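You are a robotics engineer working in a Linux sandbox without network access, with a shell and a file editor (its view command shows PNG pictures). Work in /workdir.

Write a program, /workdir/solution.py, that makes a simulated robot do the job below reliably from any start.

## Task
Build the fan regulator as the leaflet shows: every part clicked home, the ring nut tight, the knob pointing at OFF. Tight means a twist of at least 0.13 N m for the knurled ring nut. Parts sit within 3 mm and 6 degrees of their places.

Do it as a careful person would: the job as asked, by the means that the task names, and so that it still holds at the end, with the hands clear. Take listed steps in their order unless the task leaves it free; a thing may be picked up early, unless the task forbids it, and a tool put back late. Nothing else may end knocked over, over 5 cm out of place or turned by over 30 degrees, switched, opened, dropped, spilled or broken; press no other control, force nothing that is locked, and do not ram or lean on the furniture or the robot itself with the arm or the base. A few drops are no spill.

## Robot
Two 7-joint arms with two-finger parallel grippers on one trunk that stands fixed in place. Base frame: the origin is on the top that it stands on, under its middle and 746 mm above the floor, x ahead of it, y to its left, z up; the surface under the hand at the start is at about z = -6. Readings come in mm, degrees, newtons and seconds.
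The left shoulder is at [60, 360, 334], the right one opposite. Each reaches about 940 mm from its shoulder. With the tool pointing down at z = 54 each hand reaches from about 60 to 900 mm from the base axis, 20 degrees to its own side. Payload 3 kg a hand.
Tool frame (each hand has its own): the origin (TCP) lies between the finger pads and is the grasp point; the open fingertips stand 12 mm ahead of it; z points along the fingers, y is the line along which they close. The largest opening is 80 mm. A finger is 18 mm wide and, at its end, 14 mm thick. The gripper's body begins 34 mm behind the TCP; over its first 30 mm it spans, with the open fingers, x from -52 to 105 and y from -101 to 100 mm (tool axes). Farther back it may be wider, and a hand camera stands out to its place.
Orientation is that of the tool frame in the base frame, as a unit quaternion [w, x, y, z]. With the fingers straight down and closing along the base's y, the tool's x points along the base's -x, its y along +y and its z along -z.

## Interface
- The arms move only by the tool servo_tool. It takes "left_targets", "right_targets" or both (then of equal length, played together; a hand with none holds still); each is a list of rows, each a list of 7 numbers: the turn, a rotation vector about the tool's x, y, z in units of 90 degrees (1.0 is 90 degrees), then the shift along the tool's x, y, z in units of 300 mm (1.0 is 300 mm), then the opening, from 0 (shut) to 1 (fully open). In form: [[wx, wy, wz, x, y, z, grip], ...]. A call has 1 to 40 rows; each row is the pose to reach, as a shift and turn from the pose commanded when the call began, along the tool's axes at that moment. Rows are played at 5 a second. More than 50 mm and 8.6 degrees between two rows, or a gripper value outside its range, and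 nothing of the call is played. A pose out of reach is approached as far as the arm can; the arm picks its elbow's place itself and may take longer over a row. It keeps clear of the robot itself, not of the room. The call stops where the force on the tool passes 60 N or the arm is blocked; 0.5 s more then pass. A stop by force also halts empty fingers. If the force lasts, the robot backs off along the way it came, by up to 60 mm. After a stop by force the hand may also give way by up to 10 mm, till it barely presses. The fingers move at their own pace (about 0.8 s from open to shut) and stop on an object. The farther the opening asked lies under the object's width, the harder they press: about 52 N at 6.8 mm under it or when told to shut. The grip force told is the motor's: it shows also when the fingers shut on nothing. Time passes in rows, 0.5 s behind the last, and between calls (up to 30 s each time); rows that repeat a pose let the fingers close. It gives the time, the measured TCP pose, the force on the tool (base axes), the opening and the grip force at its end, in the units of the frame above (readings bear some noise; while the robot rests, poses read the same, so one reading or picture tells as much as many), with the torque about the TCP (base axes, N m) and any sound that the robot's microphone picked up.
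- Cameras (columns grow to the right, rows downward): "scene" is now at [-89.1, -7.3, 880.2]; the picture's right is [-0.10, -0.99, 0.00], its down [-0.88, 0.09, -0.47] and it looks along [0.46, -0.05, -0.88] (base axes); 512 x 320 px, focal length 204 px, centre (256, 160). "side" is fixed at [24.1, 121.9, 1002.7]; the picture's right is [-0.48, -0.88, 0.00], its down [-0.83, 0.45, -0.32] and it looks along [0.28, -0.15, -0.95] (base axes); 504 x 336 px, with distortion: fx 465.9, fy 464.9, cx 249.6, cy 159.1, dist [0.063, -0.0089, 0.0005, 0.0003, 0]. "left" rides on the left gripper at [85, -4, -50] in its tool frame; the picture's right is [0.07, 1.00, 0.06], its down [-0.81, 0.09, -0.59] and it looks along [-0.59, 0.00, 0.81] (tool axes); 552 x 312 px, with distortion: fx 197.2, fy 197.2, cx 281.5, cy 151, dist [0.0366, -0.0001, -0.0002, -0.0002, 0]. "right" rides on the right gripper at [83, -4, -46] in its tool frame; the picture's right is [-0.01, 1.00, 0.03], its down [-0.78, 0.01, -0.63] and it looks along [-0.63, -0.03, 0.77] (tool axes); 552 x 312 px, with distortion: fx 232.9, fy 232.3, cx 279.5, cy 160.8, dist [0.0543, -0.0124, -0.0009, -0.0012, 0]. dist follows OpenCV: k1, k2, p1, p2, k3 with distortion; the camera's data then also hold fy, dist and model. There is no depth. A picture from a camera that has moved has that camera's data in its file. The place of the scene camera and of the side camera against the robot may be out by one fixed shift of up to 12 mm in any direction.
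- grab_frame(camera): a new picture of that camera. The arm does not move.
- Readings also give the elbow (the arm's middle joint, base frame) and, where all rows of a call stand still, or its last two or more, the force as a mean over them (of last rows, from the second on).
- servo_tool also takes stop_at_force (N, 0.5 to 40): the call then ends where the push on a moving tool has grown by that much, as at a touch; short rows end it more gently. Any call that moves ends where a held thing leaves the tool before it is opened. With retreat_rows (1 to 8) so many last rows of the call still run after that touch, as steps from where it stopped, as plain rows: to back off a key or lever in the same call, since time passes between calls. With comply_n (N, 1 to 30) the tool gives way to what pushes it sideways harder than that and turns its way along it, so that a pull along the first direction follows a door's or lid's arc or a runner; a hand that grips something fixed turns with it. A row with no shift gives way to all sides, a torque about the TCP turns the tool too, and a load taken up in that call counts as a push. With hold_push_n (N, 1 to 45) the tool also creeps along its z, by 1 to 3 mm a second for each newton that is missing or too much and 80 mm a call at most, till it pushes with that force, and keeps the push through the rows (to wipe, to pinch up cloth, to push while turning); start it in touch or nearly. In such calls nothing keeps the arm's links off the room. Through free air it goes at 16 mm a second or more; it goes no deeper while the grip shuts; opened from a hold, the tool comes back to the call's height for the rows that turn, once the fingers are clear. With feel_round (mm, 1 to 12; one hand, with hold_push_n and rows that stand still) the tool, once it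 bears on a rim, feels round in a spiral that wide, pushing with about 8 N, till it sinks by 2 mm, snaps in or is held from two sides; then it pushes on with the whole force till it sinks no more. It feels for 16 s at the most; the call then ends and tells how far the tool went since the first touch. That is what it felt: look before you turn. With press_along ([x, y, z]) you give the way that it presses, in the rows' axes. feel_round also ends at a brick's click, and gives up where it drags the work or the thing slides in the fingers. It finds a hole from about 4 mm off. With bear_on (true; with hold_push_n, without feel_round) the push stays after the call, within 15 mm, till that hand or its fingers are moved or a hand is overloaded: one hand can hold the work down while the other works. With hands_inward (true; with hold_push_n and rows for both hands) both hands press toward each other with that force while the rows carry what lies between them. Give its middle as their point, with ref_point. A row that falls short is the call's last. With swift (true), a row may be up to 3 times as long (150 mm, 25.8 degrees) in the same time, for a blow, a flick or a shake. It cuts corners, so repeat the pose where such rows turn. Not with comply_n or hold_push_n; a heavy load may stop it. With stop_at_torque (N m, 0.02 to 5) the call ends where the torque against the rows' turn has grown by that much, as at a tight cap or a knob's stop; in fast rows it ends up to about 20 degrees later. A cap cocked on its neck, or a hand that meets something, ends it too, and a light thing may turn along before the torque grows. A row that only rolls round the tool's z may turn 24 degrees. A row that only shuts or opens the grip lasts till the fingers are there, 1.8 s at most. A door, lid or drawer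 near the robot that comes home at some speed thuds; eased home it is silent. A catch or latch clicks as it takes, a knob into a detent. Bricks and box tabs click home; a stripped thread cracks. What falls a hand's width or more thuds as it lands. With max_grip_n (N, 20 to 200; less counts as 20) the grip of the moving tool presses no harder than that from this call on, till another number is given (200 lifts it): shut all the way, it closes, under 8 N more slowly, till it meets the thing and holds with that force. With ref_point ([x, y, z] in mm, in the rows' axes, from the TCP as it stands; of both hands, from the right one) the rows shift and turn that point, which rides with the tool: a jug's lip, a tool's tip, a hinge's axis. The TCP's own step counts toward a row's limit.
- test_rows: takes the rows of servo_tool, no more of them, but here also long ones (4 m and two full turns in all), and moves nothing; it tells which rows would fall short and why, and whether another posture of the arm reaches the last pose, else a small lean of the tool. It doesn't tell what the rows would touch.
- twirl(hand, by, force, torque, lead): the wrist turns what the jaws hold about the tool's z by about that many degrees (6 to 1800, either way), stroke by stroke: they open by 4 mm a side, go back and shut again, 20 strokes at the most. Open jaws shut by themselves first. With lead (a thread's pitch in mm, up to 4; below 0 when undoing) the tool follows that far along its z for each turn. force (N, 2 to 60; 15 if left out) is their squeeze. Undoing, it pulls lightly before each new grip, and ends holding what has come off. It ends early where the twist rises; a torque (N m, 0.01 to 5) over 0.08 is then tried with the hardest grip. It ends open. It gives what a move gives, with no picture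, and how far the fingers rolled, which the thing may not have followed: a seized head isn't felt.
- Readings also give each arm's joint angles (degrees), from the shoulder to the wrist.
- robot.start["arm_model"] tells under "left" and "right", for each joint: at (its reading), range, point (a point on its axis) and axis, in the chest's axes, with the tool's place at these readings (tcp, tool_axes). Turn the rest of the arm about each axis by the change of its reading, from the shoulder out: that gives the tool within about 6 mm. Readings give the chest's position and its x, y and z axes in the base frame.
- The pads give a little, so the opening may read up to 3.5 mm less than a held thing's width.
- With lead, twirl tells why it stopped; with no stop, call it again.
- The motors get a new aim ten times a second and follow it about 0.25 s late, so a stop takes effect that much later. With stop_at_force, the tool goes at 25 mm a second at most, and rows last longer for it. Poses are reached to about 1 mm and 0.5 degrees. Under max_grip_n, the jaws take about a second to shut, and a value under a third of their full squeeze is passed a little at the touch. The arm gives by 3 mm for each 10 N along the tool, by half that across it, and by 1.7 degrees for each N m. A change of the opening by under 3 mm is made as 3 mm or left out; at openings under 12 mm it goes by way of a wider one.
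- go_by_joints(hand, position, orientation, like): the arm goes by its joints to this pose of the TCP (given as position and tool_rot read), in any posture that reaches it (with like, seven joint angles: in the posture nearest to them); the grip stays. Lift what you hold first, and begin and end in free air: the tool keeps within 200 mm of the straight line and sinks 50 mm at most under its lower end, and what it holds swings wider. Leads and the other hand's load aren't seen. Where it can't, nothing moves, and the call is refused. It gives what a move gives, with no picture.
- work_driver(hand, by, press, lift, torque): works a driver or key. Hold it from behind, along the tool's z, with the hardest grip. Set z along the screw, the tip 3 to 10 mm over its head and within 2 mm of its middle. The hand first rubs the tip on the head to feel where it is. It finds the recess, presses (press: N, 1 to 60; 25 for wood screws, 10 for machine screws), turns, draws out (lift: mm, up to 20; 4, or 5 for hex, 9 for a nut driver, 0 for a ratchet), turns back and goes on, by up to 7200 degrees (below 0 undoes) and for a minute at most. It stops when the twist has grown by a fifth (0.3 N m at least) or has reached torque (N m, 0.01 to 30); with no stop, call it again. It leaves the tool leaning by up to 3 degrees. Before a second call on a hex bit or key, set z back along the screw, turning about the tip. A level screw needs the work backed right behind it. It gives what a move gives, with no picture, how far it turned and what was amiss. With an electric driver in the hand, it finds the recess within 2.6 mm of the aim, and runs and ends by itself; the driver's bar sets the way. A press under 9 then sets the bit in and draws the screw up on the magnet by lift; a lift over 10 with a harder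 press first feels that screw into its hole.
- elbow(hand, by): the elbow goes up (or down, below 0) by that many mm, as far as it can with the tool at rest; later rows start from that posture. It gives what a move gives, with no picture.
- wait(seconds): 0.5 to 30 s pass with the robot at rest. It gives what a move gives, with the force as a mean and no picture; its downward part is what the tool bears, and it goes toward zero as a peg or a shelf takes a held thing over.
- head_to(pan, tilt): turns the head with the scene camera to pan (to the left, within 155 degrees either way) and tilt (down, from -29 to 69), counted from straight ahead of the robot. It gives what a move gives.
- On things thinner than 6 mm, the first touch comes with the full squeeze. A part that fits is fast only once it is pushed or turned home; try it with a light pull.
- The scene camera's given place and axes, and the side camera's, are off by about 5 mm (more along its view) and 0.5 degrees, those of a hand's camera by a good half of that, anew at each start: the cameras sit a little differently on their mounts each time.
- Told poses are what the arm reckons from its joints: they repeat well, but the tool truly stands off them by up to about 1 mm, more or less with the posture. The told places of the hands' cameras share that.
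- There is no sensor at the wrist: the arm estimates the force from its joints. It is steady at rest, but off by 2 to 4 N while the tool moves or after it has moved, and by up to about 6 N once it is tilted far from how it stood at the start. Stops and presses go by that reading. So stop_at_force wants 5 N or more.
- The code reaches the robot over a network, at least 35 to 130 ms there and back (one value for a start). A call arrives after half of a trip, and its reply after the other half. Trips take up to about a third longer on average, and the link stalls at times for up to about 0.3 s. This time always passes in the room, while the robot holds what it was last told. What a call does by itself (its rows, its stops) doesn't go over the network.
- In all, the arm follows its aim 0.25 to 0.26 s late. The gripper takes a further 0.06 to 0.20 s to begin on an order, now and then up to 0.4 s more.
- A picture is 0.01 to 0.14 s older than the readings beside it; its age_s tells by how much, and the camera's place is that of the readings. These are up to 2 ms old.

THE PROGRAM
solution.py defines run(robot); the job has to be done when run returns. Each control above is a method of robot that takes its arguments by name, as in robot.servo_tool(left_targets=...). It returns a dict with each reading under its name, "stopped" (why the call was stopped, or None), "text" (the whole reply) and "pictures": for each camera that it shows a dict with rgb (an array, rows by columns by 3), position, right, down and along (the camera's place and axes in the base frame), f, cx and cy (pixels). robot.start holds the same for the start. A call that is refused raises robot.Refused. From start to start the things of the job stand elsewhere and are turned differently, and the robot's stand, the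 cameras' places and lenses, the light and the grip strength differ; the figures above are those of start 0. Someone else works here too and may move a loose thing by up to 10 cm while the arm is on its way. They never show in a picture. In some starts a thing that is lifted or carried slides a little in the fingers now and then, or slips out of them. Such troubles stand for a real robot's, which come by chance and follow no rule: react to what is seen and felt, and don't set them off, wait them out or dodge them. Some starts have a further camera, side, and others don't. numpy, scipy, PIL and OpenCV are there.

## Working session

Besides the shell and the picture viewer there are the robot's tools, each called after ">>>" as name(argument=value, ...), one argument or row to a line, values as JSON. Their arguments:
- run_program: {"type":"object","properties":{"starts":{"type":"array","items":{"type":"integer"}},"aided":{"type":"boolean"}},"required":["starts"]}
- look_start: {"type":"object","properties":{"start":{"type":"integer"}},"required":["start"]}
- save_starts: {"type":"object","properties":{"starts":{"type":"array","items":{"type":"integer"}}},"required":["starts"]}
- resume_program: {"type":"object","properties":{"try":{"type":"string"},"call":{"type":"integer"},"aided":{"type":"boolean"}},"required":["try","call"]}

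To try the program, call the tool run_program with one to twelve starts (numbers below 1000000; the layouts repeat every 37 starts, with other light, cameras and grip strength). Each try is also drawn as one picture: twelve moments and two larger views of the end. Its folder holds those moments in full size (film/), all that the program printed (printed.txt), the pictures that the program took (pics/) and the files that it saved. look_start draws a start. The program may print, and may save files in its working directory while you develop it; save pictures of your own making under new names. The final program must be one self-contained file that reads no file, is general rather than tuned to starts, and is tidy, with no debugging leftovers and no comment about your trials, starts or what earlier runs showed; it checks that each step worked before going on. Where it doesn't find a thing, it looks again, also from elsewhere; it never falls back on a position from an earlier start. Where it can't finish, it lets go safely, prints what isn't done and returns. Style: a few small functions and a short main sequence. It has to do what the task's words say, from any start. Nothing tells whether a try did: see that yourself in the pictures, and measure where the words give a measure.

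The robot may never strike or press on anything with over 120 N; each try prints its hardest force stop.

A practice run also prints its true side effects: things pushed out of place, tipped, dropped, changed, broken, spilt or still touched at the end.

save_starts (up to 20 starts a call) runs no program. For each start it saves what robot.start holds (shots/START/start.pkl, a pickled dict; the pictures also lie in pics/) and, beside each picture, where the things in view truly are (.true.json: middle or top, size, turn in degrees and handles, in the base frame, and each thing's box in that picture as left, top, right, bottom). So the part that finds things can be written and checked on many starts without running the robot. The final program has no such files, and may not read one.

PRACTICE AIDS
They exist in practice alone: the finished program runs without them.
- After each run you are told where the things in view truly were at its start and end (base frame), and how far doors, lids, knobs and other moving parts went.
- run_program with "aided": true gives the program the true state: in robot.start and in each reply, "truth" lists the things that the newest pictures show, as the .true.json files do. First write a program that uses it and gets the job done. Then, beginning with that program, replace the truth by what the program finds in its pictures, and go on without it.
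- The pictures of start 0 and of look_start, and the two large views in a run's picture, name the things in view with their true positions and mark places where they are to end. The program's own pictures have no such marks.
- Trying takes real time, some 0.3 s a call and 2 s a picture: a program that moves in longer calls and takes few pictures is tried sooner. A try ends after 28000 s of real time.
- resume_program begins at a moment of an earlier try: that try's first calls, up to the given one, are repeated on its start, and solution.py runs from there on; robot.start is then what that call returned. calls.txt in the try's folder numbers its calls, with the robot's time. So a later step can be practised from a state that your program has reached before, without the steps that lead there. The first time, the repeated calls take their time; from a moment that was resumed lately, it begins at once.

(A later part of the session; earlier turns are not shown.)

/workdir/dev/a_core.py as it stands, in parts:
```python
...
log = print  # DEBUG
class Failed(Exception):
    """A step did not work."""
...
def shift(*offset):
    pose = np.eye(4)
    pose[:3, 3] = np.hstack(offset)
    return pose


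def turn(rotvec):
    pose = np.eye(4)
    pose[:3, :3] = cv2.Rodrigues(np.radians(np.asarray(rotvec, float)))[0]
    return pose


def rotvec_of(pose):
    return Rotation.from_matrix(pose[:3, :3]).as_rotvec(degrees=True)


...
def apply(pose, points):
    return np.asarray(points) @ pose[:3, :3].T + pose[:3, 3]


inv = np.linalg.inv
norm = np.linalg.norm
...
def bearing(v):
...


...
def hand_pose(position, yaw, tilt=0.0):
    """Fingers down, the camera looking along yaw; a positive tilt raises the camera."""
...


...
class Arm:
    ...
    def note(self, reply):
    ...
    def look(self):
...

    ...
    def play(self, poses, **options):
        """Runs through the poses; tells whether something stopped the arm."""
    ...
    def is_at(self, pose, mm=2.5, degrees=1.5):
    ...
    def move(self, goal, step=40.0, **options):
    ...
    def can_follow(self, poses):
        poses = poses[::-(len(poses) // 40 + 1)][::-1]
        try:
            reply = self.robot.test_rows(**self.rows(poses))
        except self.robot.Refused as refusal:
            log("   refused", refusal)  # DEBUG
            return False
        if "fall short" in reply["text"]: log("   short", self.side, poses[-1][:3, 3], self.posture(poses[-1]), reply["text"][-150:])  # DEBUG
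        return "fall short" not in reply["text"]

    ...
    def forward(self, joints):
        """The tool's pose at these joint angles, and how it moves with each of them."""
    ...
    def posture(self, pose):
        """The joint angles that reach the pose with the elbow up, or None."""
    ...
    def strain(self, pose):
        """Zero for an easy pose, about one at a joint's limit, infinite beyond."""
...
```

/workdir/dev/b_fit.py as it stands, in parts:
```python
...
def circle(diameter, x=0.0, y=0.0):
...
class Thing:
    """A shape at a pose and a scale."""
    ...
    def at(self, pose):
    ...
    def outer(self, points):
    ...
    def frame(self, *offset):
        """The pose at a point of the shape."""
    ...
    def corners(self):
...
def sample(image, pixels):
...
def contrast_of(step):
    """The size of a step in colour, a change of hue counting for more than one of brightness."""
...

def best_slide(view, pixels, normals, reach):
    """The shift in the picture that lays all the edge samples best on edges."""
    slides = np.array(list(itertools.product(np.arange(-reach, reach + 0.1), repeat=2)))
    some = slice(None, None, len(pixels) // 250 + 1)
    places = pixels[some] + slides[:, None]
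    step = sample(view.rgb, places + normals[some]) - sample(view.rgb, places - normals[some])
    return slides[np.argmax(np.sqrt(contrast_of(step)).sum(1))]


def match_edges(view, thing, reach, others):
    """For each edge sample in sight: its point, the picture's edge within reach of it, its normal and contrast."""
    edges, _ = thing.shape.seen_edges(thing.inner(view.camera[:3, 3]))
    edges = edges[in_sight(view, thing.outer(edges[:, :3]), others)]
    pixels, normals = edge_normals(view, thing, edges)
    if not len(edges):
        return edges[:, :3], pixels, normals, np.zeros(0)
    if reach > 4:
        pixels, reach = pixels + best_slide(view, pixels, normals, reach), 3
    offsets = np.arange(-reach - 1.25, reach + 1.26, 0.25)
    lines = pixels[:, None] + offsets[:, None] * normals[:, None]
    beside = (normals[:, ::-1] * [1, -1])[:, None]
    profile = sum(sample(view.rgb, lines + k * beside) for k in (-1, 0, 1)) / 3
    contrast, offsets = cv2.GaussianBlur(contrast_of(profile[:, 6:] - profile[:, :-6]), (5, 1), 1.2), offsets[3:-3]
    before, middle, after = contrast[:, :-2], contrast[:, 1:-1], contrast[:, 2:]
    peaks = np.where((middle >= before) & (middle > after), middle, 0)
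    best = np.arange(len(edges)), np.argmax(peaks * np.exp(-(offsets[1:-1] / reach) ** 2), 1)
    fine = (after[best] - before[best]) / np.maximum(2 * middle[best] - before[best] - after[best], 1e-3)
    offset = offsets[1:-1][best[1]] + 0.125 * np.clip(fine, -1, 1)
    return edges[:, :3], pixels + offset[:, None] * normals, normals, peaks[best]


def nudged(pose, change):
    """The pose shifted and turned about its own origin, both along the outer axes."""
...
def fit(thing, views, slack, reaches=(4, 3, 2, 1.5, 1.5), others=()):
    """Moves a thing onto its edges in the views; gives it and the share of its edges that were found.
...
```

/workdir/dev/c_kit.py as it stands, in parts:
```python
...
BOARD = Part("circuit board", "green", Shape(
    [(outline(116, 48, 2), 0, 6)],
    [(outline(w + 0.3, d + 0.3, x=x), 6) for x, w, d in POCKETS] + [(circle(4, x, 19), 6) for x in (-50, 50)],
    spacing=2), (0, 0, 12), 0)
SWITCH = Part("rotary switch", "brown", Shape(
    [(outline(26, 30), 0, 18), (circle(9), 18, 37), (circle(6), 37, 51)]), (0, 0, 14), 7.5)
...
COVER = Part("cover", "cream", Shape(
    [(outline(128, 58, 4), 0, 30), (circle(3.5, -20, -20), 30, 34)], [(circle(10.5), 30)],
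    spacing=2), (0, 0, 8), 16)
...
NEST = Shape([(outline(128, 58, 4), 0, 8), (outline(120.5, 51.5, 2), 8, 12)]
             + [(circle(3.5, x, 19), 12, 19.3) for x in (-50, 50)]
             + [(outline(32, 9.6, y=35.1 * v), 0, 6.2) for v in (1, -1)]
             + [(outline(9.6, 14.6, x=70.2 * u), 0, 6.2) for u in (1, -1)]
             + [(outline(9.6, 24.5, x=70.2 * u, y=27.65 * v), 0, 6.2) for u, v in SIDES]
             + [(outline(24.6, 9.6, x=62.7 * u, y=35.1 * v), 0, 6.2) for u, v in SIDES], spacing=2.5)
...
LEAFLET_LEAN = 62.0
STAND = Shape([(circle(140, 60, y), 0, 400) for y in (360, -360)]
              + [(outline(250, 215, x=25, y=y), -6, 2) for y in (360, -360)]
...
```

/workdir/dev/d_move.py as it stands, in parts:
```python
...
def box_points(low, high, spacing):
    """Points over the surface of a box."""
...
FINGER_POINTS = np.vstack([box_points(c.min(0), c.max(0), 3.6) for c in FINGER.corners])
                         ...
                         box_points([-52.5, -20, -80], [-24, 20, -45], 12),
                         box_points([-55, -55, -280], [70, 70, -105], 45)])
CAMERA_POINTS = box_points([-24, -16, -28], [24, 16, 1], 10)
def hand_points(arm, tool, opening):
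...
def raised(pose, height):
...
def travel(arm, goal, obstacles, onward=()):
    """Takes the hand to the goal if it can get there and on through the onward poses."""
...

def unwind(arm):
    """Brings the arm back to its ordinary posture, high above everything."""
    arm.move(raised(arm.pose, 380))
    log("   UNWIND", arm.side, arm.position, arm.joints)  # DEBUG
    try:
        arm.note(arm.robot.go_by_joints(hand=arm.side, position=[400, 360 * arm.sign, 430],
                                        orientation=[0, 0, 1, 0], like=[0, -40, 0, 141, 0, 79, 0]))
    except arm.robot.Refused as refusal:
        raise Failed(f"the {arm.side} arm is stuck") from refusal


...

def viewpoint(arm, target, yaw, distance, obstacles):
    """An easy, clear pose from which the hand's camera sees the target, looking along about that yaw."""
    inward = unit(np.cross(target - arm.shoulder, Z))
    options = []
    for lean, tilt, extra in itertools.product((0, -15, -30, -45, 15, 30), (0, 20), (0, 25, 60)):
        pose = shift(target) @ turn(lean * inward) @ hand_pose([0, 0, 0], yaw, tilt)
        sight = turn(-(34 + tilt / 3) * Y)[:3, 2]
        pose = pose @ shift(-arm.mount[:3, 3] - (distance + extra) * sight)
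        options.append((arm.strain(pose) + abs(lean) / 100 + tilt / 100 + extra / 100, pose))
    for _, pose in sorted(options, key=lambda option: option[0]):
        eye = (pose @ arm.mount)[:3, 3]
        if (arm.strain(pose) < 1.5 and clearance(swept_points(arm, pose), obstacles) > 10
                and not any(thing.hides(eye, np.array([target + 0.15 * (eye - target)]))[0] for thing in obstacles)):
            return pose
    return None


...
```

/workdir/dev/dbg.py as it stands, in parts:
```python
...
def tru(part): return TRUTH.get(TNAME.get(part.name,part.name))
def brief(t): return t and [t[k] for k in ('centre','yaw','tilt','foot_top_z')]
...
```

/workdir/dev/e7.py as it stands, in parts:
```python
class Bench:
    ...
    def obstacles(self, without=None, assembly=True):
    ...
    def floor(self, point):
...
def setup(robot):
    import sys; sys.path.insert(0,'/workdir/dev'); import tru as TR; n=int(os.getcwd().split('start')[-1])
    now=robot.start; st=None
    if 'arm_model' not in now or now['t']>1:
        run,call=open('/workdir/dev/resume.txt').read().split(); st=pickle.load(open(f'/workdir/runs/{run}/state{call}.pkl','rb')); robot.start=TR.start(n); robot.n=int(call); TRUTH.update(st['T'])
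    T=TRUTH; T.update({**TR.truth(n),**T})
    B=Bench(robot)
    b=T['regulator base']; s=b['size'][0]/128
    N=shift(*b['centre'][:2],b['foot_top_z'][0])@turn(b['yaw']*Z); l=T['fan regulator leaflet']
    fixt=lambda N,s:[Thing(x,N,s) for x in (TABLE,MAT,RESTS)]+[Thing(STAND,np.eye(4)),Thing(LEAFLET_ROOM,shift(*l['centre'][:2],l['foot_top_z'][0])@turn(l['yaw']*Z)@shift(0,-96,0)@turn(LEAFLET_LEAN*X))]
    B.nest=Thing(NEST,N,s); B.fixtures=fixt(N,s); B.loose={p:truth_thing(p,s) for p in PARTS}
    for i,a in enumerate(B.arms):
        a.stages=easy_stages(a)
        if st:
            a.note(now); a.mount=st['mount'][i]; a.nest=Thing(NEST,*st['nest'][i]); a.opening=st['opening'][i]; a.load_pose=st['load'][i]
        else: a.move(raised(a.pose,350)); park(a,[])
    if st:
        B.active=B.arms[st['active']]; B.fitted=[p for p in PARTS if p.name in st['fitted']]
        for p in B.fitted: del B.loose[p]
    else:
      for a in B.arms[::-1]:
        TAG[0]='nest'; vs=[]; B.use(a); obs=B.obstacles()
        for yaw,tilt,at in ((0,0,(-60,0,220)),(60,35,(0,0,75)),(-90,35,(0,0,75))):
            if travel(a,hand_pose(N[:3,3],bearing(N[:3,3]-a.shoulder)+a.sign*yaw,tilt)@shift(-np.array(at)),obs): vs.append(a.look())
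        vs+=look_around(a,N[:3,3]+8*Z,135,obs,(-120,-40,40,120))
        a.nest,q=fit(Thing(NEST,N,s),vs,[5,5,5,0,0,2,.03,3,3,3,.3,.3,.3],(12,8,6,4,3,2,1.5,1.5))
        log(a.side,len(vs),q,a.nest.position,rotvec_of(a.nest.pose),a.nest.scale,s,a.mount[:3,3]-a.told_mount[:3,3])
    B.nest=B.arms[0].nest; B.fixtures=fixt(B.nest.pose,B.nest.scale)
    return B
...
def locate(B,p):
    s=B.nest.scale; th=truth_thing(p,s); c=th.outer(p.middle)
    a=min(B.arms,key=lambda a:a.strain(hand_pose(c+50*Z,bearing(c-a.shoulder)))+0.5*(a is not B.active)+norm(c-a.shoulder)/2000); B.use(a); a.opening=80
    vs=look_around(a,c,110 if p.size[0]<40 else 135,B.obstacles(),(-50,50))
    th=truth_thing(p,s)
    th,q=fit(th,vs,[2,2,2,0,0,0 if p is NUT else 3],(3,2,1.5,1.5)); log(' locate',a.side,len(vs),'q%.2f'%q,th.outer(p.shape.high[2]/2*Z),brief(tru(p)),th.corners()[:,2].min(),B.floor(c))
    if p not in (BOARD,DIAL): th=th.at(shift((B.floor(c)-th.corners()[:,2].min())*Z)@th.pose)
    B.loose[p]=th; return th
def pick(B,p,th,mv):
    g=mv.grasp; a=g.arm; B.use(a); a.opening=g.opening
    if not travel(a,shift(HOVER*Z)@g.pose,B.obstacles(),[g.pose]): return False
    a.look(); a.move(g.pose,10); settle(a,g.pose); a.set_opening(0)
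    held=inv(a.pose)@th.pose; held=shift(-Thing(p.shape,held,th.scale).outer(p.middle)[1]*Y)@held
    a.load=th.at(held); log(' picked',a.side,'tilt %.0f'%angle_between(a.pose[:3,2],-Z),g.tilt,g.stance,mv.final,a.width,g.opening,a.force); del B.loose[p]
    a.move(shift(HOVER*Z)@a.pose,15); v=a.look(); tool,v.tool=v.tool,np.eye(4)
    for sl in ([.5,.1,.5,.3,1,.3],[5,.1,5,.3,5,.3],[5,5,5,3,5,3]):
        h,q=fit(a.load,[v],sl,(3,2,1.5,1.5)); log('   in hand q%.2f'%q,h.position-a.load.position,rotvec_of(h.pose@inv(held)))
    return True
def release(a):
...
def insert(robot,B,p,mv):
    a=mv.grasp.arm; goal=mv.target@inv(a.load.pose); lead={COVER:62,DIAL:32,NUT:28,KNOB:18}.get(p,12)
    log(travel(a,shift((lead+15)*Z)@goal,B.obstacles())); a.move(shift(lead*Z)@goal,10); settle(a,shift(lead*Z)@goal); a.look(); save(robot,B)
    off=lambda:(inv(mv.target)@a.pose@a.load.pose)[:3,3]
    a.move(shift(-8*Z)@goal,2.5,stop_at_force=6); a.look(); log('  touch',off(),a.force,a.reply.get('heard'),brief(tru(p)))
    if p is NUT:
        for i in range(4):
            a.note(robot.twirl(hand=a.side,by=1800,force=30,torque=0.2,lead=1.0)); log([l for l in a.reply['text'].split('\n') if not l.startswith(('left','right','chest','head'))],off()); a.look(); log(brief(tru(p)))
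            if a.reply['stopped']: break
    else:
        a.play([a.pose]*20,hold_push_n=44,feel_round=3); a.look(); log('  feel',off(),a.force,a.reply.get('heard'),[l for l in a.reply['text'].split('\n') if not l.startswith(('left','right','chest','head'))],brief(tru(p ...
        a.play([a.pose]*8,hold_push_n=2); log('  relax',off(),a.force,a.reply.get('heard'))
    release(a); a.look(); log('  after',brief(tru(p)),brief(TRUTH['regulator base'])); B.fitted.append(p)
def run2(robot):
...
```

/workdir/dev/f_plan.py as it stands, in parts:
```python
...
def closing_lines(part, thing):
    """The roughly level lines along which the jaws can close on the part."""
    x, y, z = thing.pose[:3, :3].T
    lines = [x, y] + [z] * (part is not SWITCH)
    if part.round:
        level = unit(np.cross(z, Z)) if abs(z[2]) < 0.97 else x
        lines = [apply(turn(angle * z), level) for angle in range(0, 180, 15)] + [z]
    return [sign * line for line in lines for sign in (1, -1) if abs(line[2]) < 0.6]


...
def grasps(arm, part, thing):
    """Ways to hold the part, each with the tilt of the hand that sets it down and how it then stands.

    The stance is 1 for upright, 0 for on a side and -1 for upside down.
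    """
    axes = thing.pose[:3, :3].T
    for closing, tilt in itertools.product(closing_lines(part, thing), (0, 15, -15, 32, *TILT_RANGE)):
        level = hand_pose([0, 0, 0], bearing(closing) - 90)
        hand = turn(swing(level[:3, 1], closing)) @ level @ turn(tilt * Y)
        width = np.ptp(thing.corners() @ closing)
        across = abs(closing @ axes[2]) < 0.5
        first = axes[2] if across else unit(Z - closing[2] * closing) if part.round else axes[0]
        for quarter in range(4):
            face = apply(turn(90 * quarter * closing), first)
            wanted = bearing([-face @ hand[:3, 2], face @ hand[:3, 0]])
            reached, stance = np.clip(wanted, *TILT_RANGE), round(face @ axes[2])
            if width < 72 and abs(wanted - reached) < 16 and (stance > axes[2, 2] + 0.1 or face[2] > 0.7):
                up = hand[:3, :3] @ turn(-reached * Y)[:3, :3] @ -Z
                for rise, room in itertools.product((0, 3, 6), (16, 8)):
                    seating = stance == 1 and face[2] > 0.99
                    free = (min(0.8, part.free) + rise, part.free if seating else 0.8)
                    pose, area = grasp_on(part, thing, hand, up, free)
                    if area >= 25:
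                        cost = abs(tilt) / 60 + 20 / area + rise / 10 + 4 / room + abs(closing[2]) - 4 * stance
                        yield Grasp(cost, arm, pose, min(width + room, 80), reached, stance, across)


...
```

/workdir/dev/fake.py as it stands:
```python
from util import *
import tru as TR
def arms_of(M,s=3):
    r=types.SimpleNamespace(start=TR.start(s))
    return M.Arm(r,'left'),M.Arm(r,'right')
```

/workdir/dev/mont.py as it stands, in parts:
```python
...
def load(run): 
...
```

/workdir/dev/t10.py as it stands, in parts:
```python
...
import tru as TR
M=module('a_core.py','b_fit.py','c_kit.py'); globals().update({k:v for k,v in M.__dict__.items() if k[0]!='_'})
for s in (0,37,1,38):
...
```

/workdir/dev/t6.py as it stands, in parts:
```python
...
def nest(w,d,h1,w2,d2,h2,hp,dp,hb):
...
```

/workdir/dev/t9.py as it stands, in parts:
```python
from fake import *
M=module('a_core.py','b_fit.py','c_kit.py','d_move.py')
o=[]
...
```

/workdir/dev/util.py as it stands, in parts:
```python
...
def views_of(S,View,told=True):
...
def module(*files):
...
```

View /workdir/dev/m.png

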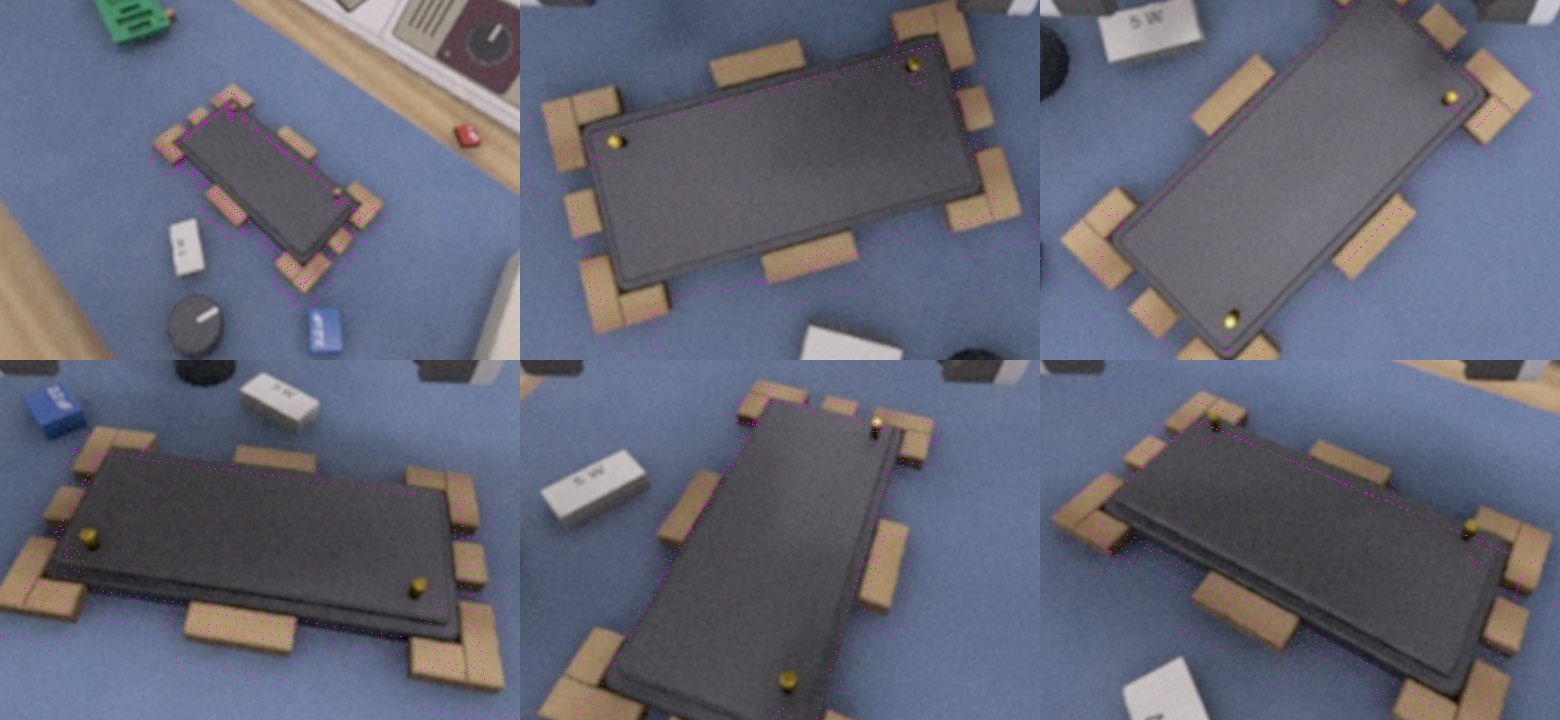

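```bash
cd /workdir/dev; python - <<'E'
s=open('b_fit.py').read()
i=s.index('def best_slide'); j=s.index('def match_edges')
s=s[:i]+'''def slid(view, pixels, normals, reach):
    """The edge samples shifted and enlarged together, within reach, to lie best on the picture's edges."""
    spread = pixels - pixels.mean(0)
    ways = np.stack([0 * pixels + [1, 0], 0 * pixels + [0, 1], spread / max(abs(spread).max(), 8 * reach)], -1)
    amounts = np.array(list(itertools.product(np.linspace(-reach, reach, 11), repeat=3)))
    some = slice(None, None, len(pixels) // 200 + 1)
    places, across = pixels[some] + np.moveaxis(ways[some] @ amounts.T, -1, 0), normals[some] * max(reach / 7, 1)
    step = sample(view.rgb, places + across) - sample(view.rgb, places - across)
    return pixels + ways @ amounts[np.argmax(np.sqrt(contrast_of(step)).sum(1))]


'''+s[j:]
s=s.replace("pixels + best_slide(view, pixels, normals, reach), 3","slid(view, pixels, normals, reach), 2.5")
open('b_fit.py','w').write(s)
E
cat > t11.py <<'E'
from util import *
import time
M=module('a_core.py','b_fit.py','c_kit.py'); globals().update({k:v for k,v in M.__dict__.items() if k[0]!='_'})
for run in ('012','006_start3','006_start7'):
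    V,arms=views_of(load(run),View)
    T={t['name']:t for v in V[::-1] for t in v.truth}
    b=T['regulator base']; s=T['regulator kit board']['size'][0]/700
    N=shift(*b['centre'][:2],b['foot_top_z'][0])@turn(b['yaw']*Z)
    print(run,N[:3,3],b['yaw'],s)
    for side,a in arms.items():
        vs=[v for v in V if v.arm is a and v.tag=='nest']; f0=vs[0].focal; c0=vs[0].centre
        for k,dc in ((0.985,0),(1,0),(1.015,0),(1,[2,0]),(1,[-2,0]),(1,[0,2]),(1,[0,-2])):
            for v in vs: v.focal=f0*k; v.centre=c0+dc
            a.mount=a.told_mount; t0=time.time()
            th,q=fit(Thing(NEST,nudged(N,np.random.randn(6)*[2,2,2,0,0,0.5]),s+0.01*np.random.randn()),vs,[5,5,5,0,0,2,.03,5,3,5,.4,.4,.4],(16,8,5,3,2,1.5,1.5))
            print('  ',side,k,dc,'q %.3f'%q,th.position,'%.4f'%th.scale,a.mount[:3,3]-a.told_mount[:3,3],rotvec_of(a.mount@inv(a.told_mount)),'%.1fs'%(time.time()-t0))
E
python t11.py
```

```text
012 [352.  -7.   5.] -84.0 0.9242857142857143
   right 0.985 0 q 0.556 [352.09  -7.08   5.04] 0.9251 [ 9.02  0.66 -4.93] [0.03 0.18 0.  ] 0.8s
   right 1 0 q 0.568 [352.1   -6.99   5.14] 0.9161 [ 9.33  0.43 -5.7 ] [ 0.06  0.28 -0.22] 0.7s
   right 1.015 0 q 0.567 [352.11  -6.99   5.22] 0.9060 [ 9.34  0.27 -6.21] [ 0.07  0.41 -0.38] 0.8s
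   right 1 [2, 0] q 0.557 [352.11  -6.98   5.28] 0.9162 [ 9.31  0.34 -5.79] [-0.25  0.28 -0.6 ] 0.8s
   right 1 [-2, 0] q 0.563 [352.09  -7.     5.02] 0.9158 [ 9.29  0.52 -5.62] [0.37 0.29 0.16] 0.9s
   right 1 [0, 2] q 0.561 [352.09  -7.02   5.14] 0.9121 [ 8.97  0.49 -5.32] [ 0.09 -0.16 -0.25] 0.8s
   right 1 [0, -2] q 0.568 [352.1   -6.98   5.1 ] 0.9197 [ 9.58  0.4  -5.96] [ 0.04  0.72 -0.19] 0.8s
   left 0.985 0 q 0.586 [351.38  -6.75   5.07] 0.9319 [-2.4  -1.51  0.64] [ 0.1  -0.06  0.23] 0.8s
   left 1 0 q 0.592 [351.38  -6.75   5.03] 0.9193 [-2.53 -1.57  0.63] [0.15 0.02 0.07] 0.7s
   left 1.015 0 q 0.582 [351.38  -6.77   5.  ] 0.9073 [-2.66 -1.66  0.58] [ 0.2   0.11 -0.1 ] 0.8s
   left 1 [2, 0] q 0.589 [351.35  -6.76   4.93] 0.9195 [-2.6  -1.66  0.8 ] [-0.24  0.07 -0.31] 0.8s
   left 1 [-2, 0] q 0.570 [351.41  -6.76   5.12] 0.9189 [-2.5  -1.46  0.54] [ 0.54 -0.02  0.48] 0.9s
   left 1 [0, 2] q 0.585 [351.37  -6.77   5.04] 0.9165 [-2.7  -1.56  0.73] [ 0.07 -0.48  0.14] 0.8s
   left 1 [0, -2] q 0.584 [351.38  -6.74   4.96] 0.9225 [-2.37 -1.59  0.53] [0.2  0.54 0.07] 0.8s
006_start3 [352.  38.   7.] -96.0 0.9728571428571429
   left 0.985 0 q 0.645 [352.45  38.17   6.67] 0.9836 [-0.39  1.82  1.35] [ 0.02 -0.48  0.31] 0.9s
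   left 1 0 q 0.653 [352.46  38.17   6.83] 0.9702 [-0.44  2.04  1.27] [ 0.04 -0.44  0.44] 0.8s
   left 1.015 0 q 0.640 [352.47  38.19   6.96] 0.9570 [-0.54  2.27  1.21] [ 0.01 -0.38  0.64] 0.7s
   left 1 [2, 0] q 0.636 [352.45  38.17   6.67] 0.9710 [-0.37  1.99  1.29] [-0.19 -0.47 -0.02] 0.7s
   left 1 [-2, 0] q 0.640 [352.49  38.19   6.98] 0.9690 [-0.59  2.11  1.29] [ 0.25 -0.38  0.93] 0.7s
   left 1 [0, 2] q 0.649 [352.45  38.16   6.84] 0.9673 [-0.55  1.99  1.4 ] [ 0.03 -0.87  0.51] 0.8s
   left 1 [0, -2] q 0.645 [352.47  38.2    6.86] 0.9719 [-0.42  2.09  1.22] [0.03 0.01 0.4 ] 0.8s
   right 0.985 0 q 0.653 [351.95  37.99   7.62] 0.9672 [ 1.27  2.39 -4.21] [ 0.36  0.47 -0.37] 0.8s
   right 1 0 q 0.660 [351.95  38.     7.44] 0.9630 [ 2.17  2.4  -4.99] [ 0.42  0.35 -0.37] 0.8s
   right 1.015 0 q 0.653 [351.95  38.01   7.53] 0.9508 [ 2.24  2.47 -5.11] [ 0.46  0.33 -0.3 ] 0.8s
   right 1 [2, 0] q 0.652 [351.96  37.98   7.42] 0.9651 [ 2.43  2.46 -5.39] [ 0.2   0.39 -0.79] 0.7s
   right 1 [-2, 0] q 0.654 [351.94  38.01   7.46] 0.9612 [ 1.93  2.28 -4.72] [0.61 0.33 0.03] 0.8s
   right 1 [0, 2] q 0.653 [351.95  38.     7.68] 0.9564 [ 1.54  2.29 -4.61] [ 0.34 -0.02 -0.38] 0.7s
   right 1 [0, -2] q 0.656 [351.95  38.     7.27] 0.9672 [ 2.56  2.57 -5.18] [ 0.48  0.75 -0.31] 0.7s
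006_start7 [371.  60.   7.] -94.0 0.9314285714285714
   left 0.985 0 q 0.623 [371.44  60.14   7.21] 0.9404 [ 3.4  -0.69 -0.03] [ 0.01  0.47 -0.23] 0.8s
   left 1 0 q 0.626 [371.45  60.18   7.26] 0.9290 [ 3.46 -0.51 -0.3 ] [ 0.01  0.49 -0.17] 0.8s
   left 1.015 0 q 0.616 [371.46  60.24   7.36] 0.9178 [ 3.5  -0.35 -0.7 ] [-0.02  0.54 -0.09] 0.7s
   left 1 [2, 0] q 0.608 [371.44  60.18   7.19] 0.9294 [ 3.43 -0.57 -0.17] [-0.26  0.54 -0.6 ] 0.7s
   left 1 [-2, 0] q 0.628 [371.47  60.19   7.41] 0.9267 [ 3.3  -0.5  -0.34] [0.28 0.47 0.21] 0.7s
   left 1 [0, 2] q 0.616 [371.44  60.14   7.26] 0.9271 [ 3.32 -0.55 -0.14] [-0.01  0.04 -0.25] 0.7s
   left 1 [0, -2] q 0.627 [371.46  60.25   7.39] 0.9300 [ 3.53 -0.54 -0.54] [ 0.03  0.96 -0.14] 0.8s
   right 0.985 0 q 0.662 [371.3  59.8   7. ] 0.9327 [ 3.77  1.01 -7.08] [ 0.1  -0.03  0.19] 0.8s
   right 1 0 q 0.674 [371.3   59.78   6.95] 0.9234 [ 4.09  0.91 -7.52] [0.1  0.01 0.06] 0.8s
   right 1.015 0 q 0.672 [371.31  59.78   6.91] 0.9134 [ 4.24  0.72 -7.82] [ 0.08  0.06 -0.06] 0.8s
   right 1 [2, 0] q 0.664 [371.32  59.78   6.99] 0.9247 [ 4.14  0.85 -7.62] [-0.26 -0.01 -0.4 ] 0.8s
   right 1 [-2, 0] q 0.665 [371.29  59.79   6.89] 0.9228 [ 4.04  0.85 -7.43] [0.44 0.03 0.51] 0.7s
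   right 1 [0, 2] q 0.662 [371.3   59.8    7.01] 0.9196 [ 3.82  0.93 -7.3 ] [ 0.15 -0.52  0.02] 0.7s
   right 1 [0, -2] q 0.675 [371.3   59.76   6.88] 0.9280 [ 4.41  0.85 -7.78] [0.06 0.53 0.09] 0.8s
```

```bash
cd /workdir/dev; python - <<'E'
s=open('d_move.py').read()
i=s.index('def unwind'); j=s.index('def viewpoint')
s=s[:i]+'''PARKED = [0, -32, 0, 100, 0, 112, 0]


def unwind(arm):
    """Brings the arm back to its ordinary posture, high above everything."""
    arm.move(raised(arm.pose, 380))
    log("   UNWIND", arm.side, arm.position, arm.joints)  # DEBUG
    try:
        arm.note(arm.robot.go_by_joints(hand=arm.side, position=arm.forward(PARKED)[0][:3, 3].tolist(),
                                        orientation=[0, 0, 1, 0], like=PARKED))
    except arm.robot.Refused as refusal:
        raise Failed(f"the {arm.side} arm is stuck") from refusal


def park(arm, obstacles):
    home = arm.forward(PARKED)[0]
    if not arm.is_at(home, 10, 3) and not travel(arm, home, obstacles) or abs(arm.joints[2]) > 50:
        unwind(arm)


'''+s[j:]
open('d_move.py','w').write(s)
s=open('c_kit.py').read()
s=s.replace("(circle(140, 60, y), 0, 400)","(circle(196, 60, y), 0, 450)")
open('c_kit.py','w').write(s)
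s=open('a_core.py').read()
s=s.replace('''self.posture(poses[-1]), reply["text"][-150:])''','''self.posture(poses[-1]), len(poses), reply["text"].split("(")[1][:50])''')
open('a_core.py','w').write(s)
s=open('e7.py').read()
s=s.replace("[5,5,5,0,0,2,.03,3,3,3,.3,.3,.3],(12,8,6,4,3,2,1.5,1.5)","[5,5,5,0,0,2,.03,5,3,5,.4,.4,.4],(16,8,5,3,2,1.5,1.5)")
s=s.replace('''        a.play([a.pose]*20,hold_push_n=44,feel_round=3); a.look(); log('  feel',''','''        a.play([a.pose]*22,hold_push_n=44,**(dict(feel_round=3) if off()[2]>2.8 else {})); a.look(); log('  feel',''')
s=s.replace('''    log(travel(a,shift((lead+15)*Z)@goal,B.obstacles()));''','''    log(travel(a,shift((lead+15)*Z)@goal,B.obstacles()))
    if p is not BOARD:
        host=BOARD if COVER not in B.fitted else COVER
        v=a.look(); h0=Thing(host.shape,a.nest.frame(host.seat),a.nest.scale); h,q=fit(h0,[v],[2,2,0,0,0,1],(6,3,2,1.5,1.5),[a.load.at(a.pose@a.load.pose)]+[Thing(f.shape,a.nest.frame(f.seat),a.nest.scale) for f in B.fitted if f.seat[2]>host.seat[2]])
        log('  host q%.2f'%q,h.position-h0.position,rotvec_of(h.pose@inv(h0.pose))); mv=mv._replace(target=h.pose@inv(h0.pose)@mv.target); goal=mv.target@inv(a.load.pose)
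   ''')
s=s.replace("    for sl in ([.5,.1,.5,.3,1,.3],[5,.1,5,.3,5,.3],[5,5,5,3,5,3]):","    for sl in ([5,5,5,3,5,3],[.5,.1,.5,.3,1,.3]):")
s=s.replace("rotvec_of(h.pose@inv(held)))\n    return True","rotvec_of(h.pose@inv(held)))\n    a.load=h; return True")
s=s.replace("g.tilt,g.stance,mv.final,a.width,g.opening,a.force","round(g.tilt),g.stance,mv.final,a.width,round(g.opening,1),a.force").replace("th.corners()[:,2].min(),B.floor(c))","round(th.corners()[:,2].min()-B.floor(c),2))")
s=s.replace("a=min(B.arms,key=lambda a:a.strain(hand_pose(c+50*Z,bearing(c-a.shoulder)))+0.5*(a is not B.active)+norm(c-a.shoulder)/2000)","a=min(B.arms,key=lambda a:0.1*(a is not B.active)+norm(c-a.shoulder)/2000)")
open('e7.py','w').write(s)
E
./mk.sh a_core.py b_fit.py c_kit.py d_move.py f_plan.py dbg.py e7.py; python smoke.py 0 3
```

```text
Failed: no move

real 8 cpu 8 pics 24
EXC
```

>>> run_program(
  starts=[0],
  aided=true,
)

```text
start 0: the program ran to its end; ended at 121 s after 90 calls; force stops 0; side effects: none; picture: runs/014_start0/film.png
truly, at the start (base frame, mm): dial plate middle [422.0, -267.0, 18.0], turned -12.0 degrees; circuit board middle [364.0, 197.0, 18.0], turned -101.0 degrees; rotary switch middle [226.0, 281.0, 17.0], turned -117.0 degrees; large capacitor middle [297.0, 293.0, 10.0], turned -107.0 degrees; medium capacitor middle [318.0, -99.0, 9.0], turned -39.0 degrees; small capacitor middle [489.0, -72.0, -3.0], turned -150.0 degrees; ceramic resistor middle [287.0, -17.0, 9.0], turned -24.0 degrees; terminal block middle [467.0, -367.0, -2.0], turned -140.0 degrees; regulator cover middle [380.0, -181.0, 21.0], turned 16.0 degrees; knurled ring nut middle [241.0, -378.0, -3.0], turned 78.0 degrees; regulator knob middle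 [268.0, -56.0, 13.0], turned -100.0 degrees; fan regulator leaflet middle [595.0, 94.0, 126.0], turned -84.0 degrees; yellow link lead middle [349.0, -523.0, -5.0]; regulator base middle [352.0, -7.0, 14.0], turned -84.0 degrees; yellow link plug middle [267.0, -540.0, -2.0], turned 116.0 degrees; yellow link plug middle [287.0, -557.0, -2.0], turned 96.0 degrees
truly, at the end (base frame, mm): dial plate middle [422.0, -267.0, 18.0], turned -12.0 degrees; circuit board middle [352.0, -6.0, 20.0], turned -84.0 degrees; rotary switch middle [226.0, 281.0, 17.0], turned -117.0 degrees; large capacitor middle [297.0, 293.0, 10.0], turned -107.0 degrees; medium capacitor middle [318.0, -100.0, 9.0], turned -39.0 degrees; small capacitor middle [489.0, -72.0, -3.0], turned -150.0 degrees; ceramic resistor middle [287.0, -17.0, 9.0], turned -24.0 degrees; terminal block middle [467.0, -367.0, -2.0], turned -140.0 degrees; regulator cover middle [380.0, -181.0, 21.0], turned 16.0 degrees; knurled ring nut middle [241.0, -378.0, -3.0], turned 78.0 degrees; regulator knob middle [268.0, -56.0, 13.0], turned -100.0 degrees; yellow link lead middle [228.0, 536.0, -5.0]; regulator base middle [352.0, -7.0, 14.0], turned -84.0 degrees; regulator kit board middle [343.0, -8.0, 5.0], turned -84.0 degrees; fan regulator leaflet middle [595.0, 94.0, 126.0], turned -84.0 degrees
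EXC
```

```bash
cd /workdir/runs/014_start0; grep -v -E "^True|options" log.txt | sed 's/\.0\([],]\)/\1/g; s/  */ /g; s/; the commanded pose[a-z ]*//' | cut -c1-260 | head -90
```

```text
right 7 0.5395686891402368 [351.99 -7.11 5.23] [ 0. 0. -84.34] 0.9144053743284822 0.921875 [ 8.89 0.38 -5.68]
left 7 0.5996782936846735 [351.61 -6.78 5. ] [ 0. 0. -84.35] 0.9163568467938308 0.921875 [-2.92 -1.18 0.91]
circuit board
STATE 56
 locate left 2 q0.84 [363.39 196.94 18.39] [[364, 197, 18], -101, 0, [16, 21]] 10.65
 picked left tilt 0 0 1 True 43.4 60.0 [-1.4 -0.1 -0.7]
 in hand q0.76 [-0.53 -0.05 0.27] [0.05 0.23 0.01]
 in hand q0.76 [-0.49 -0.04 0.23] [ 0.01 0.25 -0.01]
STATE 75
 touch [0.06 0.39 0.72] [-0.2 -0.1 1.6] None [[352, -7, 20], -84, 0, [17, 23]]
 feel [ 1.02 0.68 -0.98] [-8.5 8.9 44.2] snap ['t: 107.8', 'heard: snap'] [[353, -8, 18], -84, 0, [16, 21]]
 relax [-0.18 0.61 0.62] [ 0.2 -0.3 -0.1] pop
 after [[352, -6, 20], -84, 0, [17, 23]] [[352, -7, 14], -84, 0, [5, 23]]
rotary switch
STATE 83
 locate left 2 q0.56 [225.76 281.38 16.47] [[226, 281, 17], -117, 90, [5, 29]] -0.44
Traceback (most recent call last):
 File "solution.py", line 838, in run
 try: run2(Spy(robot))
 ~~~~^^^^^^^^^^^^
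 File "solution.py", line 940, in run2
 else: raise Failed('no move')
 ^^^^^^^^^^^^^^^^^^^^^^^
<run_path>.Failed: no move

real 100 cpu 10 pics 24
```

```bash
cd /workdir/dev; cat > t12.py <<'E'
from fake import *
M=module('a_core.py','b_fit.py','c_kit.py','d_move.py','f_plan.py'); globals().update({k:v for k,v in M.__dict__.items() if k[0]!='_'})
L,R=arms_of(M,0)
for ln in open('/workdir/runs/013_start0/log.txt').read().split('\n')[2:-2]:
    w=ln.replace('|','').split(); a=L if w[0]=='left' else R; b,r=int(w[1]),int(w[2]); res=iter(w[3:]); row=[]
    if b not in (-40,0) or r>200: continue
    for rel in (0,180,90,45):
        for lean in (0,15,30,50):
            c=np.array([60,360,20])+r*apply(turn(b*Z),X); g=shift(c)@turn(lean*apply(turn(b*Z),Y))@hand_pose([0,0,0],b+rel)
            P=hand_points(a,g,80)[2*len(FINGER_POINTS):]; d=norm(P[:,:2]-[60,360],axis=1); x=next(res)
            row.append('%-9s'%('' if x=='.' else '%s%d/%d'%(x[0],d.min(),P[d.argmin(),2])))
    print(*w[:3],''.join(row))
E
python t12.py; python t8.py | tail -22
```

```text
right -40 120 n8/77    n27/104  n52/125  n86/113  n66/125  n80/77   n97/85   Y120/89  n16/80   n28/77   n46/99   n78/119  n21/300  n51/147  n80/92   n103/109 
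right -40 140 n28/77   n47/104  n72/125  Y106/113 n86/300  n100/77  Y117/85  Y140/89  n36/80   n48/77   n66/99   n98/119  n41/300  n71/147  n96/92   Y120/109 
right -40 175 n63/77   n82/104  Y107/125 Y141/113 Y120/300 Y135/77  Y152/85  Y175/89  n72/80   n83/77   Y101/99  Y133/119 Y76/300  Y106/147 Y126/92  Y152/109 
right 0 120 n8/77    n27/104  n52/125  n86/113  n66/125  n80/77   n97/85   Y120/89  n17/80   n28/77   n46/99   n78/119  n21/300  n51/147  n80/92   n103/109 
right 0 140 n28/77   n47/104  n72/125  Y106/113 n86/125  n100/77  Y117/85  Y140/89  n37/80   n48/77   n66/99   n98/119  n41/300  n71/147  p96/92   Y120/109 
right 0 175 n63/77   n82/104  Y107/125          Y120/125 Y135/77  Y152/85           n72/80   n83/77   Y101/99           Y76/300  Y106/147 Y126/92           
left -40 120                            n87/120                             Y120/89                             n78/119                             n103/109 
left -40 140                   n71/132  Y107/120                   p117/85  Y140/89                    n66/99   n98/119                    n96/92   Y120/109 
left -40 175                   Y106/132 Y142/120                   Y152/85  Y175/89                    Y101/99  Y133/119                   Y126/92  Y152/109 
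left 0 120                            n87/120                             Y120/89                             n78/119                             n103/109 
left 0 140                   n71/132  Y107/120                   p117/85  Y140/89                    n66/99   n98/119                    Y96/92   Y120/109 
left 0 175                   Y106/132 Y142/120                   Y152/85  Y175/89                    Y101/99  Y133/119                   Y126/92  Y152/109 
45 10.696699141100908
50 4.708109172147935
50.0 1 inf [3]
5.974181775167575e-15 0 inf [3]
15.000000000000005 0 1.7974348881185107 [3]
5.974181775167575e-15 0 inf [3]
50.0 0 0.5180366395545286 [3]
-24.999999999999993 0 inf [3]
32.00000000000001 0 inf [3]
right 316 [((280, 0), 150), ((320, 0), 150), ((280, 40), 150), ((240, 0), 150), ((320, 0), 120), ((320, 40), 150), ((280, -40), 150), ((360, 0), 120)] 0
-20 16.339546653931766
-25 7.718669261793595
-27 4.2843021615721
45 10.696699141100908
50 4.708109172147935
50.0 1 0.030744197590540583 [3]
5.974181775167575e-15 0 0.0 [3]
15.000000000000005 0 0.0 [3]
5.974181775167575e-15 0 0.0 [3]
50.0 0 inf [3]
-24.999999999999993 0 0.016257455020705365 [3]
32.00000000000001 0 inf [3]
```

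```bash
cd /workdir/dev; python - <<'E'
s=open('d_move.py').read()
s=s.replace("box_points([-55, -55, -280], [70, 70, -105], 45)])","*[np.c_[circle(124)[::2], np.full(12, z)] for z in range(-105, -300, -45)]])")
open('d_move.py','w').write(s)
s=open('f_plan.py').read()
s=s.replace("lines = [x, y] + [z] * (part is not SWITCH)","lines = [x, y, z]")
s=s.replace("width = np.ptp(thing.corners() @ closing)","width, height = np.ptp(thing.outer(part.shape.corners[0]) @ np.c_[closing, Z], axis=0)")
s=s.replace("itertools.product((0, 3, 6), (16, 8))","itertools.product({0, 3, 6, max(height - 7, 0)}, (16, 8))")
open('f_plan.py','w').write(s)
s=open('e7.py').read()
i=s.index("        a.play([a.pose]*22"); j=s.index("    release(a); a.look(); log('  after'")
s=s[:i]+'''        if off()[2]>2.8:
            a.play([a.pose]*5,hold_push_n=10,feel_round=3); a.look(); log('  feel',off(),a.force,[l for l in a.reply['text'].split('\\n') if not l.startswith(('left','right','chest','head'))],brief(tru(p)))
        while a.force[2]<44 and not a.reply.get('heard') and off()[2]>-12:
            a.move(shift(-2.5*Z)@a.pose,1.5); log('   push',off(),a.force,a.reply.get('heard') or '')
        for _ in range(4):
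            if a.force[2]>7: a.move(shift(0.3*(a.force[2]-3)*Z)@a.pose,2); log('   relax',off(),a.force,a.reply.get('heard') or '')
'''+s[j:]
s=s.replace("    for sl in ([5,5,5,3,5,3],[.5,.1,.5,.3,1,.3]):","    for sl in ([.5,.1,.5,.3,1,.3],):")
open('e7.py','w').write(s)
E
./mk.sh a_core.py b_fit.py c_kit.py d_move.py f_plan.py dbg.py e7.py; python smoke.py 0 500 | grep -E "^[a-z]|options|picked|Err|Fail" | cut -c1-50 | uniq | awk '!s[$0]++' | paste - - -
```

```text
right 7 0.9 [352.  -7.   5.] [  0.   0. -84.] 0.92	left 7 0.9 [352.  -7.   5.] [  0.   0. -84.] 0.921	circuit board
   options 12 [-6.39, -6.15, -6.12, -6.06]	 picked left tilt 0 0 1 True 0.0 60.2 [0. 0. 0.]	rotary switch
   options 7 [3.29, 3.46, 3.47, 3.59]	 picked left tilt 50 50 0 False 0.0 32.6 [0. 0. 0.	small capacitor
   options 1 [1.54]	 picked left tilt 32 32 0 False 0.0 24.6 [0. 0. 0.	medium capacitor
   options 18 [0.69, 0.69, 0.7, 0.91]	 picked left tilt 15 15 0 False 0.0 31.7 [0. 0. 0.	large capacitor
   options 36 [-2.39, -2.36, -1.89, 0.86]	 picked right tilt 25 50 1 False 0.0 40.9 [0. 0. 0	terminal block
   options 19 [0.4, 0.4, 0.43, 0.7]	 picked right tilt 0 0 0 False 0.0 29.8 [0. 0. 0.]	ceramic resistor
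   options 16 [0.67, 0.82, 0.86, 0.94]	 picked right tilt 0 0 0 False 0.0 22.8 [0. 0. 0.]	cover
   options 20 [-6.65, -6.16, -3.64, -3.63]	 picked right tilt 0 0 1 True 0.0 69.5 [0. 0. 0.]	dial plate
   options 10 [-6.38, -6.38, -5.88, -5.88]	 picked right tilt 0 0 1 True 0.0 65.8 [0. 0. 0.]	ring nut
   options 27 [-5.75, -5.75, -5.75, -5.75]	 picked left tilt 0 0 1 True 0.0 37.2 [0. 0. 0.]	knob
   options 184 [-6.57, -6.57, -6.57, -6.57]	 picked left tilt 0 0 1 True 0.0 43.0 [0. 0. 0.]	real 49 cpu 50 pics 177
```

>>> run_program(
  starts=[0],
  aided=true,
)

```text
start 0: the program ran to its end; ended at 216 s after 171 calls; force stops 0; side effects: none; picture: runs/015_start0/film.png
truly, at the start (base frame, mm): dial plate middle [422.0, -267.0, 18.0], turned -12.0 degrees; circuit board middle [364.0, 197.0, 18.0], turned -101.0 degrees; rotary switch middle [226.0, 281.0, 17.0], turned -117.0 degrees; large capacitor middle [297.0, 293.0, 10.0], turned -107.0 degrees; medium capacitor middle [318.0, -99.0, 9.0], turned -39.0 degrees; small capacitor middle [489.0, -72.0, -3.0], turned -150.0 degrees; ceramic resistor middle [287.0, -17.0, 9.0], turned -24.0 degrees; terminal block middle [467.0, -367.0, -2.0], turned -140.0 degrees; regulator cover middle [380.0, -181.0, 21.0], turned 16.0 degrees; knurled ring nut middle [241.0, -378.0, -3.0], turned 78.0 degrees; regulator knob middle [268.0, -56.0, 13.0], turned -100.0 degrees; fan regulator leaflet middle [595.0, 94.0, 126.0], turned -84.0 degrees; yellow link lead middle [349.0, -523.0, -5.0]; regulator base middle [352.0, -7.0, 14.0], turned -84.0 degrees; yellow link plug middle [267.0, -540.0, -2.0], turned 116.0 degrees; yellow link plug middle [287.0, -557.0, -2.0], turned 96.0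 degrees
truly, at the end (base frame, mm): dial plate middle [422.0, -267.0, 18.0], turned -12.0 degrees; circuit board middle [352.0, -7.0, 19.0], turned -84.0 degrees; rotary switch middle [352.0, -7.0, 41.0], turned -84.0 degrees; large capacitor middle [297.0, 293.0, 10.0], turned -106.0 degrees; medium capacitor middle [318.0, -99.0, 9.0], turned -39.0 degrees; small capacitor middle [489.0, -72.0, -3.0], turned -150.0 degrees; ceramic resistor middle [287.0, -17.0, 9.0], turned -24.0 degrees; terminal block middle [467.0, -367.0, -2.0], turned -140.0 degrees; regulator cover middle [380.0, -181.0, 21.0], turned 16.0 degrees; knurled ring nut middle [241.0, -378.0, -3.0], turned 78.0 degrees; regulator knob middle [268.0, -56.0, 13.0], turned -100.0 degrees; regulator base middle [352.0, -7.0, 14.0], turned -84.0 degrees; regulator kit board middle [343.0, -8.0, 5.0], turned -84.0 degrees; fan regulator leaflet middle [595.0, 94.0, 126.0], turned -84.0 degrees
EXC
```

```bash
cat > /workdir/dev/lg.sh <<'E'
#!/bin/bash
cat /workdir/runs/$1*/log.txt | grep -v -E "^True|options" | sed 's/\.0\([],]\)/\1/g; s/  */ /g; s/; the commanded pose[a-z ]*//; s/\[ /[/g' | cut -c1-${2:-260}
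E
chmod +x /workdir/dev/lg.sh; /workdir/dev/lg.sh 015 | head -110
```

```text
right 7 0.5681393142727231 [352.07 -7.16 5.1 ] [0. 0. -84.6] 0.9146799053038907 0.921875 [9.22 0.47 -5.45]
left 7 0.5988252737266514 [351.57 -6.72 5.13] [0. 0. -84.17] 0.9178330376806372 0.921875 [-2.47 -1.71 0.76]
circuit board
STATE 55
 locate left 2 q0.83 [363.4 196.85 18.44] [[364, 197, 18], -101, 0, [16, 21]] 10.56
 picked left tilt 0 0 1 True 43.4 60.1 [-0.9 -0.8 0.6]
 in hand q0.77 [0.13 -0.21 0.17] [-0.04 0.02 0.14]
STATE 72
 touch [0.31 0.8 0.57] [-0.9 -0.9 -0.1] None [[353, -7, 20], -84, 0, [17, 23]]
 push [0.37 0.79 0.47] [-1.7 0. 4.7] 
 push [0.5 0.86 0.27] [-3.5 2.1 12.7] 
 push [0.62 0.87 0.27] [-5.3 1.5 17.5] 
 push [0.64 0.88 0.17] [-7. 4. 25.5] 
 push [0.82 0.88 0.07] [-5.8 5.1 30.2] 
 push [0.73 0.66 -0.93] [-6.9 6.7 33.8] snap
 relax [0.73 0.66 -0.83] [-3.5 -0.1 12.7] 
 relax [0.73 0.66 -0.83] [-1.3 -2.4 4.6] 
 after [[352, -8, 19], -84, 0, [16, 21]] [[352, -8, 14], -84, 0, [5, 23]]
rotary switch
STATE 85
 locate left 2 q0.55 [225.76 281.21 16.53] [[226, 281, 17], -117, 90, [5, 29]] -0.54
 picked left tilt 50 50 0 False 15.6 32.5 [-1.2 1.8 -0.7]
 in hand q0.71 [-0.34 0.01 0.08] [0.08 -0.13 -0.1 ]
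 set down [0.99 0.25 0.39] [-0.8 1.4 -0.8] [45.8 26.1 -9.2 137.8 8.7 67.1 -1.7]
 now [[284, 165, 17], -119, 90, [5, 29]] [294.65 185.38 17.06]
STATE 104
 locate left 2 q0.66 [283.68 165.42 16.4 ] [[284, 165, 17], -119, 90, [5, 29]] -0.66
 picked left tilt 50 -25 1 False 27.8 43.5 [0.9 1.4 -0.4]
 in hand q0.53 [-0.13 -0.06 0.14] [-0.18 -1.42 0.13]
 set down [-0.95 -0.58 -0.15] [-5.2 3.7 19.6] [38.5 14.5 2. 160.4 87.9 22.8 -166.6]
 now [[283, 166, 28], 60, 0, [5, 52]] [283.79 166.57 8.22]
STATE 127
 locate left 2 q0.52 [282.77 166.44 27.35] [[283, 166, 28], 60, 0, [5, 52]] -1.18
 picked right tilt 0 0 1 True 26.8 43.5 [-0.8 1.2 1. ]
 in hand q0.48 [-0.1 -0.02 0.46] [-0.09 1.19 0.01]
 host q0.85 [0.97 -0.41 0. ] [0. 0. 0.11]
STATE 154
 touch [-0.37 -0.1 0.97] [-0.8 1.8 1.8] None [[353, -8, 43], -84, 1, [19, 66]]
 push [-0.46 0.01 0.77] [-1.7 0.5 6.7] 
 push [-0.49 0.12 0.67] [-4. -1.5 15.8] 
 push [-0.65 0.13 0.47] [-5.8 -2.8 21.6] 
 push [-0.42 -0.13 -0.43] [-7.1 -3.6 27.7] snap
 relax [-0.53 -0.22 -0.33] [-2.3 2.1 4. ] 
 after [[352, -7, 41], -84, 0, [18, 65]] [[352, -7, 14], -84, 0, [5, 23]]
small capacitor
STATE 164
 locate right 2 q0.33 [488.65 -72.06 -2.77] [[489, -72, -3], -150, 90, [-6, 1]] -0.56
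Traceback (most recent call last):
 File "solution.py", line 838, in run
 try: run2(Spy(robot))
 ~~~~^^^^^^^^^^^^
 File "solution.py", line 944, in run2
 else: raise Failed('no move')
 ^^^^^^^^^^^^^^^^^^^^^^^
<run_path>.Failed: no move

real 194 cpu 14 pics 41
```

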